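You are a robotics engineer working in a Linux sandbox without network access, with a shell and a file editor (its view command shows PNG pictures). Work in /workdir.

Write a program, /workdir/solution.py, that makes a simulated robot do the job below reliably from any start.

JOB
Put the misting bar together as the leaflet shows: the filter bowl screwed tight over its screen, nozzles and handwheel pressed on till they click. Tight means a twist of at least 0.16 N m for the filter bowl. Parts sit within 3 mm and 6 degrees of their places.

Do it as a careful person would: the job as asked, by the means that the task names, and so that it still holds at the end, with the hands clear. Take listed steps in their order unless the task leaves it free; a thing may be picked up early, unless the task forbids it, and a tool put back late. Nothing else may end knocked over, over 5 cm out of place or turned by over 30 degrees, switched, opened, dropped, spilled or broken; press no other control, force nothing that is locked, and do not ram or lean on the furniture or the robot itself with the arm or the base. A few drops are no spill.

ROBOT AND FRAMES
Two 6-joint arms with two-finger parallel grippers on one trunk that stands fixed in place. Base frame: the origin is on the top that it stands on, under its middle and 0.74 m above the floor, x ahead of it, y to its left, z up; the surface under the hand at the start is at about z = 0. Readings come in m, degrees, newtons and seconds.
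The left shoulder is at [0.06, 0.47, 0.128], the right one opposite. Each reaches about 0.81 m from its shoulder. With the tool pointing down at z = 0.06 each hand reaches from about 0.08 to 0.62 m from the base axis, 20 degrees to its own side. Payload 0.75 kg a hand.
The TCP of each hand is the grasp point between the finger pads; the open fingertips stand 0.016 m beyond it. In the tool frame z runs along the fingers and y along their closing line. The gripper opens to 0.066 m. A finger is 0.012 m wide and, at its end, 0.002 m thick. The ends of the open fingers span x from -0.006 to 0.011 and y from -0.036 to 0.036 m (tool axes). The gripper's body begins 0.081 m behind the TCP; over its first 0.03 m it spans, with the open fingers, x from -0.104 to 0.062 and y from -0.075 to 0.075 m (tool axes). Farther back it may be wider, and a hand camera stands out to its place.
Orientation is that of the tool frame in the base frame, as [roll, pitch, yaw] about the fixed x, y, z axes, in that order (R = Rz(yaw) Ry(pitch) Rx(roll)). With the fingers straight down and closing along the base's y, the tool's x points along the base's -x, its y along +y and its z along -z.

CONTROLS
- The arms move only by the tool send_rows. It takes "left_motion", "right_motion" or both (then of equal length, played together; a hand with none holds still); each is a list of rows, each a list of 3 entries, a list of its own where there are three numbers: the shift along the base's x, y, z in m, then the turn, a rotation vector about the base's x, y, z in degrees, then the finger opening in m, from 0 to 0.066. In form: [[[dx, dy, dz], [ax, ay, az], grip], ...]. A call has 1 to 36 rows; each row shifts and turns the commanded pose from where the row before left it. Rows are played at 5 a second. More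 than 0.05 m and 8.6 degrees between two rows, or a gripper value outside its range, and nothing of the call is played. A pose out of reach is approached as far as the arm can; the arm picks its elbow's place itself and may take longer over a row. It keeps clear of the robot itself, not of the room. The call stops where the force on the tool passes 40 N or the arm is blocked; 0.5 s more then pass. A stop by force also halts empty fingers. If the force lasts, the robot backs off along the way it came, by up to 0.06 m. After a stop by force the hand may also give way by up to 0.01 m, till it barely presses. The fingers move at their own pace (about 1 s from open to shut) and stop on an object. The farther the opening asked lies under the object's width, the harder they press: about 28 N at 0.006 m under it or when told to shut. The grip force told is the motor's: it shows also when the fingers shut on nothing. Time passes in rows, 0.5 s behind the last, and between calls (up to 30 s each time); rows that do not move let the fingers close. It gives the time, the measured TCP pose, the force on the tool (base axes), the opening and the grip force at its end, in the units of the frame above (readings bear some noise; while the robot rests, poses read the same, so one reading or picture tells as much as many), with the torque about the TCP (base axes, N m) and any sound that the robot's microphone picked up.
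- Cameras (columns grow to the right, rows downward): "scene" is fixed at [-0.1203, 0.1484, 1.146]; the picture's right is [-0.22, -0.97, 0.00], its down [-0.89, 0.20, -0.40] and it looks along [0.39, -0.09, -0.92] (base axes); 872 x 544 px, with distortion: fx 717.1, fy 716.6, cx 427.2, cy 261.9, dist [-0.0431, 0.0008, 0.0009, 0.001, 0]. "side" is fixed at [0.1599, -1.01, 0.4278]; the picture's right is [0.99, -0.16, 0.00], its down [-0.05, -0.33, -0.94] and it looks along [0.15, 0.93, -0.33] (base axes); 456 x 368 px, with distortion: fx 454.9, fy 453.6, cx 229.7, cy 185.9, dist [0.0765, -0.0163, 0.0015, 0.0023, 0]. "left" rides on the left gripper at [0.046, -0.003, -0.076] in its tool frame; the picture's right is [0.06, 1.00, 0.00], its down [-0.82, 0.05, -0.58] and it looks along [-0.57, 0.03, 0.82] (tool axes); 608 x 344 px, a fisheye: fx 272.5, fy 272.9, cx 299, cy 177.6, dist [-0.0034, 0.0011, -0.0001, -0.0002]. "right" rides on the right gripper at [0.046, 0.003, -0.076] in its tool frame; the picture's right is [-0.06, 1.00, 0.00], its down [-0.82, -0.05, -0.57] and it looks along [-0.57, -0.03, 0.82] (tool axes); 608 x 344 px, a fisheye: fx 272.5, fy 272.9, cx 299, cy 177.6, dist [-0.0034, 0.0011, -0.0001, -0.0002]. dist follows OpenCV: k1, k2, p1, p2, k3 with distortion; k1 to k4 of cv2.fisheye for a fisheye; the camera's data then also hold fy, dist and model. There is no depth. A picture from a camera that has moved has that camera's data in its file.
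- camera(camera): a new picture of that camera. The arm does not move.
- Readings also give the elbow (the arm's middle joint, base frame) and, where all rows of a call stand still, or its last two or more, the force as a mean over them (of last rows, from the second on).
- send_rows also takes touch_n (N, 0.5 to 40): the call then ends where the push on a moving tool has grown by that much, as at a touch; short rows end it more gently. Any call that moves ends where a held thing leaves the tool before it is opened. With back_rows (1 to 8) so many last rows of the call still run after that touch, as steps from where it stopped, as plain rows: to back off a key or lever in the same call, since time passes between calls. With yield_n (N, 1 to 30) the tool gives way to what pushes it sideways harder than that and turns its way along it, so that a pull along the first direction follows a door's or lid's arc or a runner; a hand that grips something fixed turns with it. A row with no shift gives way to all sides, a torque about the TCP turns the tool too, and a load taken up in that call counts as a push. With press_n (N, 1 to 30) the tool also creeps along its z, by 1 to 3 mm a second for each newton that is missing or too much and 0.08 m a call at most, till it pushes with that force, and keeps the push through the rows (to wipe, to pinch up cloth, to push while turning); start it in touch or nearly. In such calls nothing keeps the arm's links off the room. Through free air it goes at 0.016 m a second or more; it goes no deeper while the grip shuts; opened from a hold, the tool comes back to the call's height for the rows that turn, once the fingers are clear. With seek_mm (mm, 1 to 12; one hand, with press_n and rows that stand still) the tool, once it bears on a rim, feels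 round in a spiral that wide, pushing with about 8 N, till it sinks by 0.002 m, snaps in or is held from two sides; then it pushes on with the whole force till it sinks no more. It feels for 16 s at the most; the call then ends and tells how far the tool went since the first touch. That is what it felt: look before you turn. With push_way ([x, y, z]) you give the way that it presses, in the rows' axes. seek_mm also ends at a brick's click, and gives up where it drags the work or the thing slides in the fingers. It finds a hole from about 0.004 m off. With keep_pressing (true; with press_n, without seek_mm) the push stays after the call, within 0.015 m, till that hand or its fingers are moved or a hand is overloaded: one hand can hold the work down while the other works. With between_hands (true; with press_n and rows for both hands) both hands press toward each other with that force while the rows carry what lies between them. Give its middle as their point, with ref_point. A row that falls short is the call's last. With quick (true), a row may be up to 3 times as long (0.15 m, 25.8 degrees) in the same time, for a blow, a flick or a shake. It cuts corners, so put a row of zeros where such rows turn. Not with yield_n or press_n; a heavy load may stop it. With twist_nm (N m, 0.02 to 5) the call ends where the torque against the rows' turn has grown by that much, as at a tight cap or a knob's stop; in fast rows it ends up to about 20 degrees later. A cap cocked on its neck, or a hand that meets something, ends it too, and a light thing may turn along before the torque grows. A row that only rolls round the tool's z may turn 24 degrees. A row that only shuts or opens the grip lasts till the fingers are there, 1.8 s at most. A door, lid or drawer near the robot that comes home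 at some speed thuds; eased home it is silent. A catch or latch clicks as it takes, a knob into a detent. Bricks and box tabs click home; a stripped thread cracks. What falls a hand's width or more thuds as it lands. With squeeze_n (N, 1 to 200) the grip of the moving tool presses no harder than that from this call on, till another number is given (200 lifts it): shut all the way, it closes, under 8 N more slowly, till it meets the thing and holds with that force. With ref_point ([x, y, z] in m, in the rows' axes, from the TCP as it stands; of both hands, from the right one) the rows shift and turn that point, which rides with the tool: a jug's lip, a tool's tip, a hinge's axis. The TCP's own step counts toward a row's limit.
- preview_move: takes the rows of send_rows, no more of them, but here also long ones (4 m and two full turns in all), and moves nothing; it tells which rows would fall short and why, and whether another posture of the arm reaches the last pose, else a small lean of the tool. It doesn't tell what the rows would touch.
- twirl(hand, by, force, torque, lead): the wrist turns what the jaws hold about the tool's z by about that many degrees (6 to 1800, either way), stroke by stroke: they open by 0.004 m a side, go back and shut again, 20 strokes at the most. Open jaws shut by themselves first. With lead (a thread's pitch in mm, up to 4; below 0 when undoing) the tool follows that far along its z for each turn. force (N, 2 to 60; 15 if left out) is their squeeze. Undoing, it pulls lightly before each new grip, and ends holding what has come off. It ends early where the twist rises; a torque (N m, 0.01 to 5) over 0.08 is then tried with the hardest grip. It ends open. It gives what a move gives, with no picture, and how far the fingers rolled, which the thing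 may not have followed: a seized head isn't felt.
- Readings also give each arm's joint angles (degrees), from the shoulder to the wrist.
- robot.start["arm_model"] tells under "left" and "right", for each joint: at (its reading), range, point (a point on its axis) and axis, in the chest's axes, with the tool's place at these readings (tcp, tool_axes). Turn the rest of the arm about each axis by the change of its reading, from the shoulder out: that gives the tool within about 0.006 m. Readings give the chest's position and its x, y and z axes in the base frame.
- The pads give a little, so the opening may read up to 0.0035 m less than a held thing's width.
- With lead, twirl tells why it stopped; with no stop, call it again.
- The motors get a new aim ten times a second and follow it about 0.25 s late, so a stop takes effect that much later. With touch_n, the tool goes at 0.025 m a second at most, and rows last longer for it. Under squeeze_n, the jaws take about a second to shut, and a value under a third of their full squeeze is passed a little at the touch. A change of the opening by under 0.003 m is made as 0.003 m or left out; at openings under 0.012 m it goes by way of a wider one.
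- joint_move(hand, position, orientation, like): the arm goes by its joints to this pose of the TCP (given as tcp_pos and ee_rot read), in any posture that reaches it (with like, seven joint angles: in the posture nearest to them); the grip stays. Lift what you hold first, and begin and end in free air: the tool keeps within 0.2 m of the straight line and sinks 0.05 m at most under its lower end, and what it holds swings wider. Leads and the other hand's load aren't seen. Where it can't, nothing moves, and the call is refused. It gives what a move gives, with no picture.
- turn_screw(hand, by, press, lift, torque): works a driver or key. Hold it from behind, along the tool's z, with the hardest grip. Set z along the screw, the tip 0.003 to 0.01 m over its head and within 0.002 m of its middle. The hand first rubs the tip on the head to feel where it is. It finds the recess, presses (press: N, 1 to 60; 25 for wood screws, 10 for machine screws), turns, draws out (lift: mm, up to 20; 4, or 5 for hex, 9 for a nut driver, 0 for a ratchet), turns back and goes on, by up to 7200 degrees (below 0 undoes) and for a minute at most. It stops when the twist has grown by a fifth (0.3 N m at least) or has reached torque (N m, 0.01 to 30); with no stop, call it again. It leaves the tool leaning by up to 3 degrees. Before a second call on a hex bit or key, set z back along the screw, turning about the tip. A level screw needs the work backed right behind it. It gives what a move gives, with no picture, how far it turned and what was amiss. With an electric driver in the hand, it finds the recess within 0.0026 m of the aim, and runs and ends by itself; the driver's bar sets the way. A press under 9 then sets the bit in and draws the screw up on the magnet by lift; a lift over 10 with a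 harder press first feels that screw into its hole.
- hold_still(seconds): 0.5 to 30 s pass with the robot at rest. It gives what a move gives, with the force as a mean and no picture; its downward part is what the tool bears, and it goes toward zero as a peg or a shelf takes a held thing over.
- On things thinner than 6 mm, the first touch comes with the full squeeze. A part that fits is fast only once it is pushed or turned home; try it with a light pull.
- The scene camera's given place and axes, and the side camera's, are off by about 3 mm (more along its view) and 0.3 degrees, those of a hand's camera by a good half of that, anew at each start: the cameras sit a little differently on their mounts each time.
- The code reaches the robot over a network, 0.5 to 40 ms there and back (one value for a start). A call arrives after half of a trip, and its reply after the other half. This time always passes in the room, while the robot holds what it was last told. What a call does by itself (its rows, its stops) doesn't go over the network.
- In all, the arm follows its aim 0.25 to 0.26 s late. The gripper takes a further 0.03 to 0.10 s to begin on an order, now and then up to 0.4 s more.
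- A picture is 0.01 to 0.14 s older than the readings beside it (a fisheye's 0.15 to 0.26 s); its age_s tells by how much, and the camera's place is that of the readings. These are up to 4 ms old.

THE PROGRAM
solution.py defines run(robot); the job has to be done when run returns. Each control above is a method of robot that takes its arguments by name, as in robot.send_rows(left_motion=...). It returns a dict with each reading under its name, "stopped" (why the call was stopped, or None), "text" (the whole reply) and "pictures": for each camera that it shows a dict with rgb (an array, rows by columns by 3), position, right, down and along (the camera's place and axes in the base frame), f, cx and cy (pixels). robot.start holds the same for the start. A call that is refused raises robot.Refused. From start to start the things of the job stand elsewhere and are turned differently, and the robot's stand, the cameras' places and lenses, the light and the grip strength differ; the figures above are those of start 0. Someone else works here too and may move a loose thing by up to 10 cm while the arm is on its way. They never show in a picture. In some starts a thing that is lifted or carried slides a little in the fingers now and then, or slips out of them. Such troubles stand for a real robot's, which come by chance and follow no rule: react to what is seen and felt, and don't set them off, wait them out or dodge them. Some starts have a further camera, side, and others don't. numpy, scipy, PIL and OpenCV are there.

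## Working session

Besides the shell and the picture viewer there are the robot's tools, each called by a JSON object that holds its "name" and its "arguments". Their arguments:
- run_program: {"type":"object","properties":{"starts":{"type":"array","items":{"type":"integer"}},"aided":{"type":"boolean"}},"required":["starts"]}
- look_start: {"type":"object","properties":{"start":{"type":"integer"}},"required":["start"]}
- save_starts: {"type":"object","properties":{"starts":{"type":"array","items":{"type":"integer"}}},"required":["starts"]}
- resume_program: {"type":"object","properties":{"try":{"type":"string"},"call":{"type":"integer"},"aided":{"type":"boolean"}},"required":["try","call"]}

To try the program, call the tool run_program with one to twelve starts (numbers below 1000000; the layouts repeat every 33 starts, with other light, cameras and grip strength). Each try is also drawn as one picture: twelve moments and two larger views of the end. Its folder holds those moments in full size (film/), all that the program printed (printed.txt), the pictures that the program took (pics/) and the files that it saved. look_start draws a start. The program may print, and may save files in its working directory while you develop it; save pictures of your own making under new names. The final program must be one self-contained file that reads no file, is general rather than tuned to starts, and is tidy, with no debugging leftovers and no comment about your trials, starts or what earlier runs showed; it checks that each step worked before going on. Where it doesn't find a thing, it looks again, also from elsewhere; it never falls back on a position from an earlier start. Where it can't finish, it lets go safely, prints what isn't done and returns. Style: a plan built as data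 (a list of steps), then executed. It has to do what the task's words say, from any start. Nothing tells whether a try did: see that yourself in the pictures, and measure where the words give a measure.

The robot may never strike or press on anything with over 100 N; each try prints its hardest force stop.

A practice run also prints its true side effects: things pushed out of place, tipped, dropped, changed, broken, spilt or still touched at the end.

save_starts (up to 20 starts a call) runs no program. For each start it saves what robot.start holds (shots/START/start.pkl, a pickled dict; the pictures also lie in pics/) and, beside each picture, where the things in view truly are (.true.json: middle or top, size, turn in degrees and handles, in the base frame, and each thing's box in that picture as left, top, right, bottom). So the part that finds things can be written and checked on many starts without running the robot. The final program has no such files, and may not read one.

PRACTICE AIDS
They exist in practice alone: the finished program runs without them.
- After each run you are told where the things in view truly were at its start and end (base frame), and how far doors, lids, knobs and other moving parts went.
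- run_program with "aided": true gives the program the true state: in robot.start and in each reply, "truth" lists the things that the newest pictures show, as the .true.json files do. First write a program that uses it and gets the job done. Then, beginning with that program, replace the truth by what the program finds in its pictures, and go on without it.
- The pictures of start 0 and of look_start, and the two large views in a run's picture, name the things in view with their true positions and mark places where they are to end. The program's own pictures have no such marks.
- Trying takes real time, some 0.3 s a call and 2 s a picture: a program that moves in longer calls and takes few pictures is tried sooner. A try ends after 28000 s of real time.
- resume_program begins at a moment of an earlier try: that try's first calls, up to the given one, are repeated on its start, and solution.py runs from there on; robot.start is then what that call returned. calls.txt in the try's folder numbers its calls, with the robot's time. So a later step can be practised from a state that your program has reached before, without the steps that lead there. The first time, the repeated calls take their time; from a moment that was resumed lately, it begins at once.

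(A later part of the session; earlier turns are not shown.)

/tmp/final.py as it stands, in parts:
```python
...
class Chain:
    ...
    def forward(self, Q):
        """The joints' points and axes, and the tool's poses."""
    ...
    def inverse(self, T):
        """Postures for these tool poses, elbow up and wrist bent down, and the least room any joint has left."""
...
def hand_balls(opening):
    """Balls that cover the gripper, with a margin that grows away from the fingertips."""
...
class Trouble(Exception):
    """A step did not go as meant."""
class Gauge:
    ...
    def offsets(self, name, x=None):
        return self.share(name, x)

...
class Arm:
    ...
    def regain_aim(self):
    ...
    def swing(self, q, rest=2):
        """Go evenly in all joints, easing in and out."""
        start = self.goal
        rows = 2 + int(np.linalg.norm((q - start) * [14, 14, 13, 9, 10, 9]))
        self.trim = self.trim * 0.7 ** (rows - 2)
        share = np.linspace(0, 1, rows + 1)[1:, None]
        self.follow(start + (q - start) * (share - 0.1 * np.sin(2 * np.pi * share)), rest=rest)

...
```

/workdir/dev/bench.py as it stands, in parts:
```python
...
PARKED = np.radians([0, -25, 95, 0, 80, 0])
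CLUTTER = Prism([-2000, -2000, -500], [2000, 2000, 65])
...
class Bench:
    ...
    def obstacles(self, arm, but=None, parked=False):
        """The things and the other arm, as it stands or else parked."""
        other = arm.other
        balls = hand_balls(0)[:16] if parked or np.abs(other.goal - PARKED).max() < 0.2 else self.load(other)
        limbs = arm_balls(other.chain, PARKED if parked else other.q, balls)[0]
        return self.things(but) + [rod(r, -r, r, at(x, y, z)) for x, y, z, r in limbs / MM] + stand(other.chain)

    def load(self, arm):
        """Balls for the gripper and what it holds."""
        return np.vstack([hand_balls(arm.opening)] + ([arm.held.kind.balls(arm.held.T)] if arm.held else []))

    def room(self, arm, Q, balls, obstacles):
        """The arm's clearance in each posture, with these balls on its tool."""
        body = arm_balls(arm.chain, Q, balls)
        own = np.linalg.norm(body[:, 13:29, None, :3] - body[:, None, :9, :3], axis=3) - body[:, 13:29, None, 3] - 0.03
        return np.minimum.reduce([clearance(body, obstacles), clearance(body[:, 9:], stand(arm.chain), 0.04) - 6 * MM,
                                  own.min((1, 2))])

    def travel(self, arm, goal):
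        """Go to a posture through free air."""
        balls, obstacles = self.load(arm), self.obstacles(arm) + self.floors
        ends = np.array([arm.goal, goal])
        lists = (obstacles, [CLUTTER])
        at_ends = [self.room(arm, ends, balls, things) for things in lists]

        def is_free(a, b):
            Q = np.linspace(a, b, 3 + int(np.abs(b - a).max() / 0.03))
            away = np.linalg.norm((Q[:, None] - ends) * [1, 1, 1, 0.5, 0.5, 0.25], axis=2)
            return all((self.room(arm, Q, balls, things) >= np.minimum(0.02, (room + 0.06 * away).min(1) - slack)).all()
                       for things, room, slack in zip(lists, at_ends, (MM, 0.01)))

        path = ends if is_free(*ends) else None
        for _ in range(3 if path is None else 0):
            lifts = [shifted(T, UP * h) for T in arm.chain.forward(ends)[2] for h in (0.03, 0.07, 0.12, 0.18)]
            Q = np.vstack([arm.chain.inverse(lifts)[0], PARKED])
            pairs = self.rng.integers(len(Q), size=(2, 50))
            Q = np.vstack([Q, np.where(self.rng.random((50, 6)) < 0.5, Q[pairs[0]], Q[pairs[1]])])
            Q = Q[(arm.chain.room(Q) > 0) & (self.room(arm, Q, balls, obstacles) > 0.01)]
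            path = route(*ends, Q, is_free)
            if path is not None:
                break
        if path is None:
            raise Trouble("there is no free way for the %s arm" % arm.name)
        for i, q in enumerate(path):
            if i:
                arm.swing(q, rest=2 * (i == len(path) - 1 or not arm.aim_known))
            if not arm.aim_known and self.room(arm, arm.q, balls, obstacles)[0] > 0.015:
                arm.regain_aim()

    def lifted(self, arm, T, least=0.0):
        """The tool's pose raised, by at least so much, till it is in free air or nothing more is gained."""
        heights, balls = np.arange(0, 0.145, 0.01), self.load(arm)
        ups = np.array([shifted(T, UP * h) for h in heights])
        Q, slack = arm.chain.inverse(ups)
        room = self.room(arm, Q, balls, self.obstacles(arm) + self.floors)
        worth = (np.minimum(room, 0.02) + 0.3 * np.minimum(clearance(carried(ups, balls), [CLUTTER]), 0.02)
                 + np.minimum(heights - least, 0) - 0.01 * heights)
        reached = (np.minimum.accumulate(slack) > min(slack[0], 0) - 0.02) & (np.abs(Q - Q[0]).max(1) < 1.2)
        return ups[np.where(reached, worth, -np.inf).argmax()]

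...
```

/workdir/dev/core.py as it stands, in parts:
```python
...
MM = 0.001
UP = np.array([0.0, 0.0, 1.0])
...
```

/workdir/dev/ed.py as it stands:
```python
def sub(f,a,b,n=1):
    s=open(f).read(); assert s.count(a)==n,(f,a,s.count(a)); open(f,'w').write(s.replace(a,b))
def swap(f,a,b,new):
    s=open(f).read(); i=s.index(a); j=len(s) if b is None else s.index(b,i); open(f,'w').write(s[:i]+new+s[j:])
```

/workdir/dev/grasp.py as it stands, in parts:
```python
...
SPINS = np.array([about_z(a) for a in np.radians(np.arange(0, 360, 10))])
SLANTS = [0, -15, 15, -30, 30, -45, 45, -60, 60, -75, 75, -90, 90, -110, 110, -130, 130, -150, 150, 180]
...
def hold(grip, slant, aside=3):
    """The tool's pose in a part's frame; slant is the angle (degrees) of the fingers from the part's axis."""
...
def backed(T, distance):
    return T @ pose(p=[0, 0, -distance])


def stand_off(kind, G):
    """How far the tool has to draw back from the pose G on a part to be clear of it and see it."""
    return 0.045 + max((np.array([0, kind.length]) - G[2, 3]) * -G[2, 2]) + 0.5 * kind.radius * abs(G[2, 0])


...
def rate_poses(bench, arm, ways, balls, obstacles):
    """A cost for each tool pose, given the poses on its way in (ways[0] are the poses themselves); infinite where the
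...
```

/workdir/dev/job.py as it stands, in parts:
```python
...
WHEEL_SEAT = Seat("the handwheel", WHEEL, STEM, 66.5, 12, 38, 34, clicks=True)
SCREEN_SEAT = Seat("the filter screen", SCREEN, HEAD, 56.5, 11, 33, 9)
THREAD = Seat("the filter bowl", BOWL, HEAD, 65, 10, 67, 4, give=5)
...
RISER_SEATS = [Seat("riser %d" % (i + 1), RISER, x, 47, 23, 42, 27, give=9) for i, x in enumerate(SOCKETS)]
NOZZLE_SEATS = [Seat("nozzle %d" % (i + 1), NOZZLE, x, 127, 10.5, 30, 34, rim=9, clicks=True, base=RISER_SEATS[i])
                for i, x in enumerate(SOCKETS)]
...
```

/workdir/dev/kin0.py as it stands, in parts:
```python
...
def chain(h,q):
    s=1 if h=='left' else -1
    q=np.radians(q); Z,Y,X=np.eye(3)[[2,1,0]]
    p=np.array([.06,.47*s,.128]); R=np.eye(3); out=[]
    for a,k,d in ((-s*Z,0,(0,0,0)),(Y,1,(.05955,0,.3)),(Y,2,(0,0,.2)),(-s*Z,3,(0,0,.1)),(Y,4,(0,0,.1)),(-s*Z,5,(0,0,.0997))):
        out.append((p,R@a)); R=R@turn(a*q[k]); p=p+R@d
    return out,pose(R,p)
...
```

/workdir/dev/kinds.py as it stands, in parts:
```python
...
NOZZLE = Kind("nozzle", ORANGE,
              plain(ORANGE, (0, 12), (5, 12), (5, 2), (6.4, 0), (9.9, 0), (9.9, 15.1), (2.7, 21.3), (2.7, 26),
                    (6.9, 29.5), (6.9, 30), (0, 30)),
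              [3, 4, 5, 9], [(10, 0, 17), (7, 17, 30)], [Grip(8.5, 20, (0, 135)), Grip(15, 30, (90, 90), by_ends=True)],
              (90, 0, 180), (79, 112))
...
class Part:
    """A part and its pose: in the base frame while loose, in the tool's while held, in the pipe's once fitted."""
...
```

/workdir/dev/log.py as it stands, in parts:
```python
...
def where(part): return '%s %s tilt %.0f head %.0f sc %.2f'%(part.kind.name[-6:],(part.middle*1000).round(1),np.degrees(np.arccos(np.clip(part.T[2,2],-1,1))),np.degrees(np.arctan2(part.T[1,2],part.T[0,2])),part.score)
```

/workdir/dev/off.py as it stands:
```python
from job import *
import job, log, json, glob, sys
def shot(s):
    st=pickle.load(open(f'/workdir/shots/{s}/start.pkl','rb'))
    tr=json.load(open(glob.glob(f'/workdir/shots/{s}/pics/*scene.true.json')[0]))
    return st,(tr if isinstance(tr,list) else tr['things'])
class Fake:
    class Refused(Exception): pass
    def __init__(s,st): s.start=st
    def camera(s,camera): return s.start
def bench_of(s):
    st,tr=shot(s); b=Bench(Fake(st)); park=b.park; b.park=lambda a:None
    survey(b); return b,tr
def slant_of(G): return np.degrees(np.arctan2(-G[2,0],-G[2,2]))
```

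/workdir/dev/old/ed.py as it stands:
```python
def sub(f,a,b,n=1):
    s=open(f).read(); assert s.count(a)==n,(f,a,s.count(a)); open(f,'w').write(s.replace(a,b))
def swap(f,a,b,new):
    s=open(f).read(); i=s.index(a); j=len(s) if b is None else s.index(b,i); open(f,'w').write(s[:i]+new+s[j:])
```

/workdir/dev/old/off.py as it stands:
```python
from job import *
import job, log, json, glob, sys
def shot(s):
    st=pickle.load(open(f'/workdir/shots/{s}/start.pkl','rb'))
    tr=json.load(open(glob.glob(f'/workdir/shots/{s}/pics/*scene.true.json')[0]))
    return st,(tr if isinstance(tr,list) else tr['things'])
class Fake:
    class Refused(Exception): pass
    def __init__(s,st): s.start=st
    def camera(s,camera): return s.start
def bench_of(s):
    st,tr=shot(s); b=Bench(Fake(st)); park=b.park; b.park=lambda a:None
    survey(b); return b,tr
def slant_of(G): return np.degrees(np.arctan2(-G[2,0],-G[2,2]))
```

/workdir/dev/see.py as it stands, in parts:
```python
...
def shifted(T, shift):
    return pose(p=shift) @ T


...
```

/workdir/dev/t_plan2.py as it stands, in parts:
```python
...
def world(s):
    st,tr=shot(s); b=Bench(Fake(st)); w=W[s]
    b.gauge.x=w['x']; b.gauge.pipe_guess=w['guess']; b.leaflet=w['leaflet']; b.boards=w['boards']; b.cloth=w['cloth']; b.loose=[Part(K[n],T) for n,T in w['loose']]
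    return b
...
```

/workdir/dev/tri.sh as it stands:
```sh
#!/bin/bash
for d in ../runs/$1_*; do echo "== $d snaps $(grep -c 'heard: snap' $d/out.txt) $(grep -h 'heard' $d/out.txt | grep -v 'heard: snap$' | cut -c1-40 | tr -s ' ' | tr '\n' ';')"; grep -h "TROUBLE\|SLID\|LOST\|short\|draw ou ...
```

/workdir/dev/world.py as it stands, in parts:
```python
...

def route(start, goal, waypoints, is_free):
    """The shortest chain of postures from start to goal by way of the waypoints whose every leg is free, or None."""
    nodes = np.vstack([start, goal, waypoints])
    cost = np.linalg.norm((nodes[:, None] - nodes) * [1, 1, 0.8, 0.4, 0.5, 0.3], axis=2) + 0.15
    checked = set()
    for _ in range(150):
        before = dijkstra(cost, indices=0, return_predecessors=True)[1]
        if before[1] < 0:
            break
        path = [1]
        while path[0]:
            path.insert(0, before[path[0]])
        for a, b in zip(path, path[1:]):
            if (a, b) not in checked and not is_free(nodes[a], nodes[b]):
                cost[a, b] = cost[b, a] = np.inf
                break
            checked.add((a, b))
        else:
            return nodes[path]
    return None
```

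```bash
cd /workdir/dev && ./tri.sh 028; grep -h " far " ../runs/028_*/out.txt | cut -c1-100 | head -30; awk '$1>=640' ../runs/028_start34/out.txt | grep -v "pipe \|push " | cut -c1-200 | head -120
```

```text
== ../runs/028_start34 snaps 3  296 heard: thud;
  83 FORCE draw out
  83   draw out left [-0.06 -0.04 -0.01] [ 0.  0. -1.]
 114 TROUBLE the handwheel lay where it could not be grasped 
 139 TROUBLE there is no free way for the left arm 
 239     held 825 0.38 0.8 [ 0.29 -0.19  2.85] SLID #30
 296 TROUBLE stopped in row 7 (left hand): the held thing left the tool; the commanded pose is now the measured one 
 312     held 570 0.0 -0.0 [ 0.01 -0.    0.01] LOST #41
 328 TROUBLE the filter bowl is not where it was 
 434     held 420 0.49 0.82 [ 0.19 -0.22  5.13] SLID #57
 816 FORCE draw out
 816   draw out right [ 0.04 -0.06  0.  ] [-0.09  0.49 -0.87]
 842 TROUBLE the nozzle lay where it could not be grasped 
 968 FORCE draw out
 968   draw out right [-0.03  0.06  0.  ] [-0.38 -0.32 -0.87]
 989 TROUBLE the nozzle lay where it could not be grasped 
1046 TROUBLE there is no free way for the right arm 
1046 TROUBLE there is no free way for the right arm 
1046 TROUBLE there is no free way for the right arm 
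1046 TROUBLE there is no free way for the right arm 
1046 TROUBLE there is no free way for the right arm 
1046 TROUBLE there is no free way for the right arm 
1046 TROUBLE there is no free way for the right arm 
1046 TROUBLE there is no free way for the right arm 
1046 TROUBLE there is no free way for the right arm 
1046 TROUBLE there is no free way for the right arm 
1046 TROUBLE there is no free way for the right arm 
1046 TROUBLE there is no free way for the right arm 
== ../runs/028_start67 snaps 5 
 107 FORCE draw out
 107   draw out left [-0.06 -0.04 -0.01] [ 0.  0. -1.]
 140 TROUBLE the handwheel lay where it could not be grasped 
 165 TROUBLE there is no free way for the left arm 
 715 FORCE draw out
 715   draw out right [-0.03  0.06  0.  ] [-0.38 -0.32 -0.87]
 736 TROUBLE the nozzle lay where it could not be grasped 
 843 FORCE draw out
 843   draw out right [ 0.04 -0.06  0.  ] [-0.09  0.49 -0.87]
 870 TROUBLE the nozzle lay where it could not be grasped 
 917     held 315 0.48 0.75 [ 1.88  0.52 -1.69] SLID #98
== ../runs/028_start70 snaps 5 
  87 FORCE draw out
  87   draw out left [ 0.    0.07 -0.01] [ 0.  0. -1.]
 112 TROUBLE the handwheel lay where it could not be grasped 
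 147 TROUBLE the handwheel is not where it was 
 269 TROUBLE there is no free way for the left arm 
 269 TROUBLE there is no free way for the left arm 
 711 FORCE draw out
 711   draw out right [0.   0.04 0.  ] [ 0.  0. -1.]
 732 TROUBLE the nozzle lay where it could not be grasped 
 871 FORCE draw out
 871   draw out right [0.02 0.03 0.  ] [ 0.  0. -1.]
 893 TROUBLE the nozzle lay where it could not be grasped 
== ../runs/028_start73 snaps 5 
  90 FORCE draw out
  90   draw out left [ 0.02 -0.03  0.  ] [ 0.  0. -1.]
 115 TROUBLE the handwheel lay where it could not be grasped 
 676 FORCE draw out
 676   draw out right [ 0.04 -0.06  0.  ] [-0.25  0.43 -0.87]
 700 TROUBLE the nozzle lay where it could not be grasped 
 855 FORCE draw out
 855   draw out right [0.07 0.   0.  ] [-0.04  0.25 -0.97]
 878 TROUBLE the nozzle lay where it could not be grasped 
== ../runs/028_start85 snaps 5 
  88 FORCE draw out
  88   draw out left [-0.03  0.02  0.  ] [ 0.  0. -1.]
 117 TROUBLE the handwheel lay where it could not be grasped 
 202     held 435 0.21 0.79 [-18.96  -2.31   1.85] SLID #23
 247 TROUBLE the handwheel is not where it was 
 403     held 690 0.28 0.51 [-3.64  1.54  3.3 ] SLID #47
 412     lift 3 miss [ 0.02  0.15 -1.75] F [ 0.2   0.35 -1.26] open 40.8 15.7
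 418     held 690 0.28 0.45 [-4.18  1.88  6.9 ] SLID #51
 827 FORCE draw out
 827   draw out right [-0.03  0.06  0.  ] [ 0.26  0.   -0.97]
 850 TROUBLE the nozzle lay where it could not be grasped 
1009 FORCE draw out
1009   draw out right [0.06 0.03 0.  ] [ 0.  0. -1.]
1029 TROUBLE the nozzle lay where it could not be grasped 
== ../runs/028_start98 snaps 5 
  86 FORCE draw out
  86   draw out left [ 0.04 -0.06  0.  ] [ 0.  0. -1.]
 117 TROUBLE the handwheel lay where it could not be grasped 
 627 FORCE draw out
 627   draw out right [ 0.04 -0.06  0.  ] [-0.25  0.43 -0.87]
 653 TROUBLE the nozzle lay where it could not be grasped 
 772 TROUBLE there is no free way for the right arm 
 788 FORCE draw out
 788   draw out right [-0.03  0.06  0.  ] [ 0.09 -0.49 -0.87]
 814 TROUBLE the nozzle lay where it could not be grasped 
 104     far left 2 True [ 2.63 -5.25 19.4 ]
 563     far right 2 False [0.56 2.53 8.6 ]
 650     pre riser [ 381.5 -339.5   51.7] tilt 0 head 168 sc 0.91 0.61 [ 0.17  0.33 -0.03] #74
 656     at grasp miss [0.51 0.02 0.13] F [0.87 0.12 0.92] open 29.6 0.0
 657     shut miss [ 0.   -0.09 -0.83] F [0.1  0.26 0.95] open 10.4 33.2
 657     ref True 0.32 [ 0.15  0.06  0.    0.33 -0.15  0.08] #75
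 659   seating right 0.23
 667     held 246 0.7 0.72 [ 0.4  -0.46  0.74]  #76
 675     lined up miss [-0.48 -0.49  0.61] F [0.17 0.43 0.65] open 10.4 32.9
 699     seat riser 2 0.76 [ 0.13  0.37 -0.   -0.16  0.08  0.13] #80
 705     standing 0.83 1.0
 705   stock right #81
 705       riser [ 380.8 -237.1   52.5] tilt 0 head -156 sc 0.91
 705       riser [ 381.3 -288.3   52.3] tilt 0 head 176 sc 0.85
 705       nozzle [ 478.7 -218.6    9.7] tilt 89 head -51 sc 0.84
 705       nozzle [ 400.1 -145.5    9.7] tilt 89 head 113 sc 0.83
 705   grasp riser [ 380.8 -237.1   52.5] tilt 0 head -156 sc 0.91 right 0.3 slant 0 29.6
 715     pre riser [ 381.7 -236.4   52.5] tilt 0 head -170 sc 0.91 0.72 [ 0.89  0.68 -0.03] #82
 720     at grasp miss [-0.46  0.66  0.19] F [0.28 0.17 1.05] open 29.6 0.0
 721     shut miss [-0.26  0.15 -1.71] F [-0.16 -0.45  0.56] open 10.4 32.8
 721     ref True 0.35 [-0.02 -0.74 -0.   -0.33 -0.04 -0.01] #83
 723   seating right 0.27
 729     held 262 0.61 0.65 [2.71 2.05 0.02]  #84
 735     lined up miss [ 0.08 -0.14  0.53] F [0.2  0.44 0.91] open 10.4 32.3
 757     seat riser 3 0.79 [ 0.02 -0.61  0.    0.2   0.11 -0.7 ] #87
 762     standing 0.81 1.0
 762   stock right #88
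 762       riser [ 380.5 -288.6   51.6] tilt 1 head -179 sc 0.89
 762       nozzle [ 477.3 -220.4    9.8] tilt 89 head -55 sc 0.82
 762       nozzle [ 399.3 -146.     9.8] tilt 88 head 112 sc 0.81
 762   grasp riser [ 380.5 -288.6   51.6] tilt 1 head -179 sc 0.89 right 0.27 slant -0 29.6
 773     pre riser [ 380.8 -288.7   51.6] tilt 1 head 139 sc 0.89 0.59 [ 0.28 -0.12 -0.01] #89
 778     at grasp miss [0.02 0.9  1.08] F [0.21 0.16 0.97] open 29.6 0.1
 779     shut miss [0.22 0.34 0.55] F [ 0.31 -0.15  0.98] open 10.4 33.0
 779     ref True 0.26 [ 0.09 -0.35  0.01 -0.12  0.19  0.04] #90
 782   seating right 0.19
 788     held 224 0.51 0.57 [-0.15 -0.89  1.01]  #91
 790     lined up miss [ 0.48 -0.39 -0.82] F [0.2  0.24 0.71] open 10.4 32.5
 811     seat riser 4 0.75 [ 0.14 -0.12 -0.    0.05  0.17 -0.85] #94
 811 STEP press nozzle 1 on 0 (real 989 s)
 816     standing 0.89 0.03
 816   stock right #95
 816       nozzle [ 479.1 -218.1   10.8] tilt 90 head -51 sc 0.90
 816       nozzle [ 400.7 -143.9    9.5] tilt 90 head 111 sc 0.85
 816 FORCE draw out
 816   draw out right [ 0.04 -0.06  0.  ] [-0.09  0.49 -0.87]
 842 TROUBLE the nozzle lay where it could not be grasped 
 842 STEP press nozzle 1 on 1 (real 1013 s)
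 850   stock scene #97
 850       nozzle [ 523.4 -274.5    9.8] tilt 90 head -78 sc 0.81
 850       nozzle [ 211.8 -415.9    9.9] tilt 90 head -64 sc 0.77
 850       nozzle [ 241.4 -270.2   18.3] tilt 112 head -115 sc 0.73
 850       nozzle [ 401.9 -144.9    9.9] tilt 90 head 114 sc 0.72
 858     standing 0.91 0.01
 858   stock right #98
 858       nozzle [ 522.5 -275.2   10.3] tilt 89 head -78 sc 0.93
 858   grasp nozzle [ 522.5 -275.2   10.3] tilt 89 head -78 sc 0.93 right 1.35 slant -45 38.0
 868     pre nozzle [ 522.1 -273.6   10.2] tilt 91 head -78 sc 0.93 0.83 [-0.41  1.57 -0.09] #99
 874     at grasp miss [-0.12 -0.65 -0.61] F [0.3  0.04 0.85] open 39.2 0.0
 875     shut miss [-0.68 -0.64 -1.08] F [-0.04 -0.03  1.11] open 19.2 33.2
 875     ref True 0.61 [ 0.03 -1.61  0.14  0.1  -0.12 -0.95] #100
 877   seating right 1.22
 888     held 304 0.68 0.71 [ 1.06  0.32 -0.41]  #101
 892     lined up miss [-0.23 -0.73 -0.76] F [-0.1   0.93  0.95] open 19.2 32.3
 900     heard: snap
 905     seat nozzle 1 0.92 [ 0.47  0.28 -0.   -0.46 -0.61  2.12] #104
 905 STEP press nozzle 2 on 0 (real 1081 s)
 915     standing 0.77 0.01
 915   stock right #105
 915       nozzle [ 402.  -143.6   10.3] tilt 89 head 112 sc 0.84
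 915   grasp nozzle [ 402.  -143.6   10.3] tilt 89 head 112 sc 0.84 right 1.62 slant -60 38.0
 925     pre nozzle [ 402.1 -143.9   11.4] tilt 90 head 112 sc 0.84 0.89 [ 0.1  -0.28  1.12] #106
 930     at grasp miss [-0.79 -0.42 -0.28] F [0.3  0.34 0.81] open 38.0 0.0
 931     shut miss [-1.37 -1.82 -2.32] F [-0.19  0.05  0.71] open 18.8 32.3
 931     ref True 0.9 [ 0.08  1.57  0.51  0.88  0.07 -1.32] #107
 933   seating right 1.23
 943     held 321 0.8 0.8 [-0.19 -0.03 -0.03]  #108
 945     lined up miss [ 0.28 -0.64 -0.87] F [0.4  0.39 0.78] open 18.8 32.7
 953     heard: snap
 960     seat nozzle 2 0.69 [ 0.39  0.87 -0.    0.36  0.78  1.73] #112
 960 STEP press nozzle 3 on 0 (real 1139 s)
 968     standing 0.82 -0.02
 968   stock right #113
 968       nozzle [ 211.4 -416.    10. ] tilt 91 head -64 sc 0.87
 968 FORCE draw out
 968   draw out right [-0.03  0.06  0.  ] [-0.38 -0.32 -0.87]
 989 TROUBLE the nozzle lay where it could not be grasped 
 989 STEP press nozzle 3 on 1 (real 1161 s)
 996   stock scene #115
 996       nozzle [ 178.3 -355.2    9.9] tilt 90 head -61 sc 0.77
 996       nozzle [ 242.3 -268.7   20.2] tilt 113 head -115 sc 0.73
1004     standing 0.84 -0.0
1004   stock right #116
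1004       nozzle [ 176.8 -353.8   10. ] tilt 90 head -60 sc 0.89
1004       nozzle [ 241.2 -267.1   15.6] tilt 95 head -124 sc 0.71
1004   grasp nozzle [ 176.8 -353.8   10. ] tilt 90 head -60 sc 0.89 right 3.23 slant -130 38.0
1013     pre nozzle [ 177.  -353.4   10.3] tilt 92 head -60 sc 0.89 0.82 [0.15 0.42 0.32] #117
1019     at grasp miss [0.37 0.88 0.1 ] F [-0.51  0.81  0.8 ] open 38.0 0.1
1020     shut miss [0.79 0.42 0.08] F [-0.1   0.37  0.37] open 18.8 33.3
1020     ref True 0.77 [ 0.02  1.95 -0.08  0.29 -0.04  0.3 ] #118
1022   seating right inf
1022   set down nozzle [140.  -60.    9.9] tilt 90 head -80 sc 1.00
1034     held 260 0.82 0.84 [-0.25  0.35 -0.86]  #119
1046 TROUBLE there is no free way for the right arm 
1046 STEP press nozzle 3 on 2 (real 1214 s)
1046 TROUBLE there is no free way for the right arm 
1046 STEP press nozzle 3 on 3 (real 1214 s)
1046 TROUBLE there is no free way for the right arm 
1046 STEP press nozzle 3 on 4 (real 1215 s)
1046 TROUBLE there is no free way for the right arm 
1046 STEP press nozzle 3 on 5 (real 1215 s)
1046 TROUBLE there is no free way for the right arm 
1046 STEP press nozzle 3 on 6 (real 1215 s)
1046 TROUBLE there is no free way for the right arm 
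1046 STEP press nozzle 3 on 7 (real 1215 s)
1046 TROUBLE there is no free way for the right arm 
1046 STEP press nozzle 3 on 8 (real 1215 s)
1046 TROUBLE there is no free way for the right arm 
1046 STEP press nozzle 3 on 9 (real 1216 s)
1046 TROUBLE there is no free way for the right arm 
1046 STEP let go 0 (real 1216 s)
1046 TROUBLE there is no free way for the right arm 
```

View /workdir/runs/028_start34/film.png

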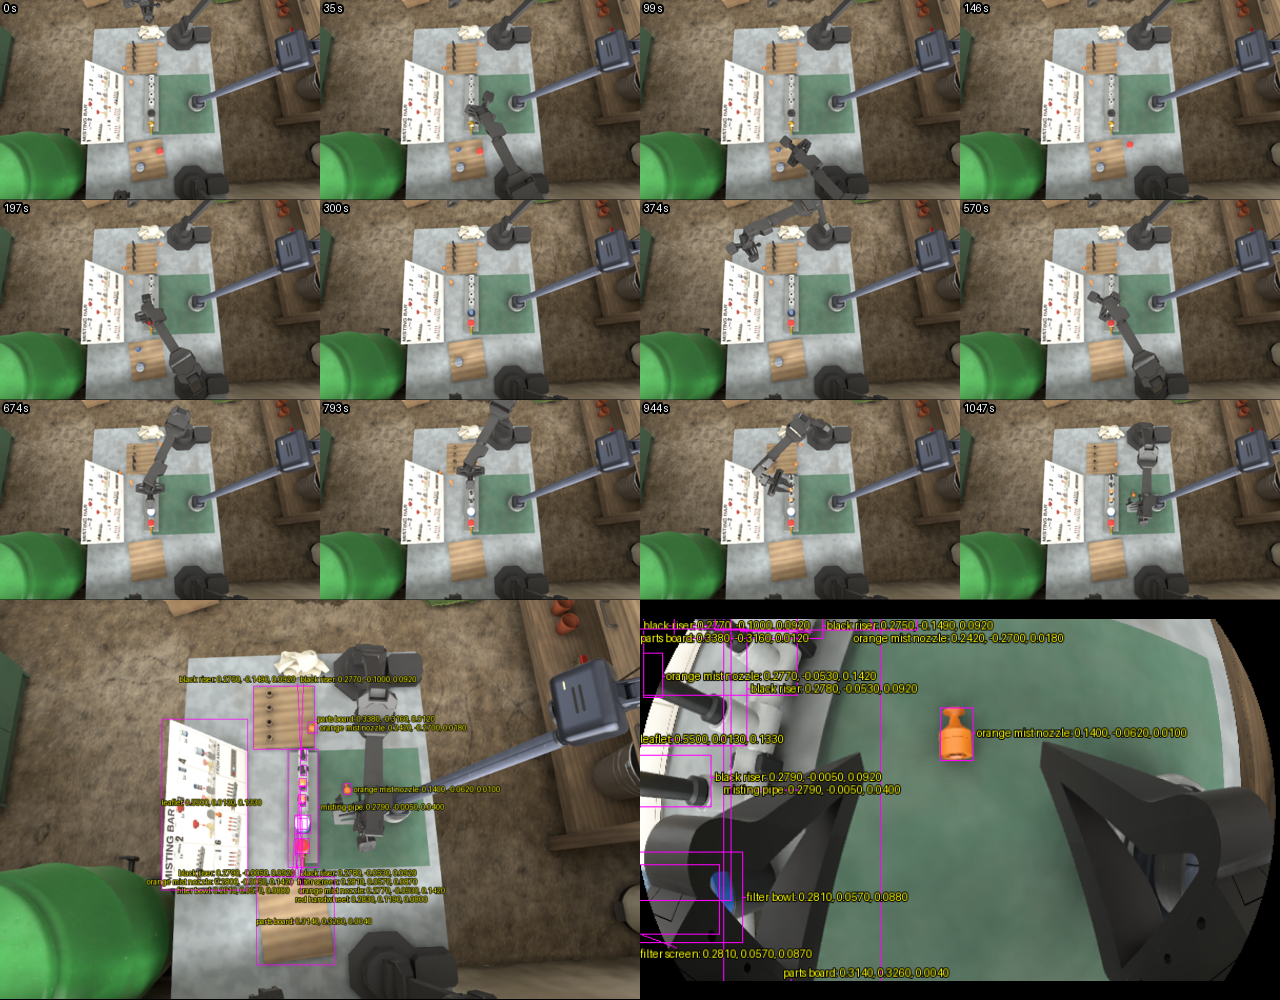

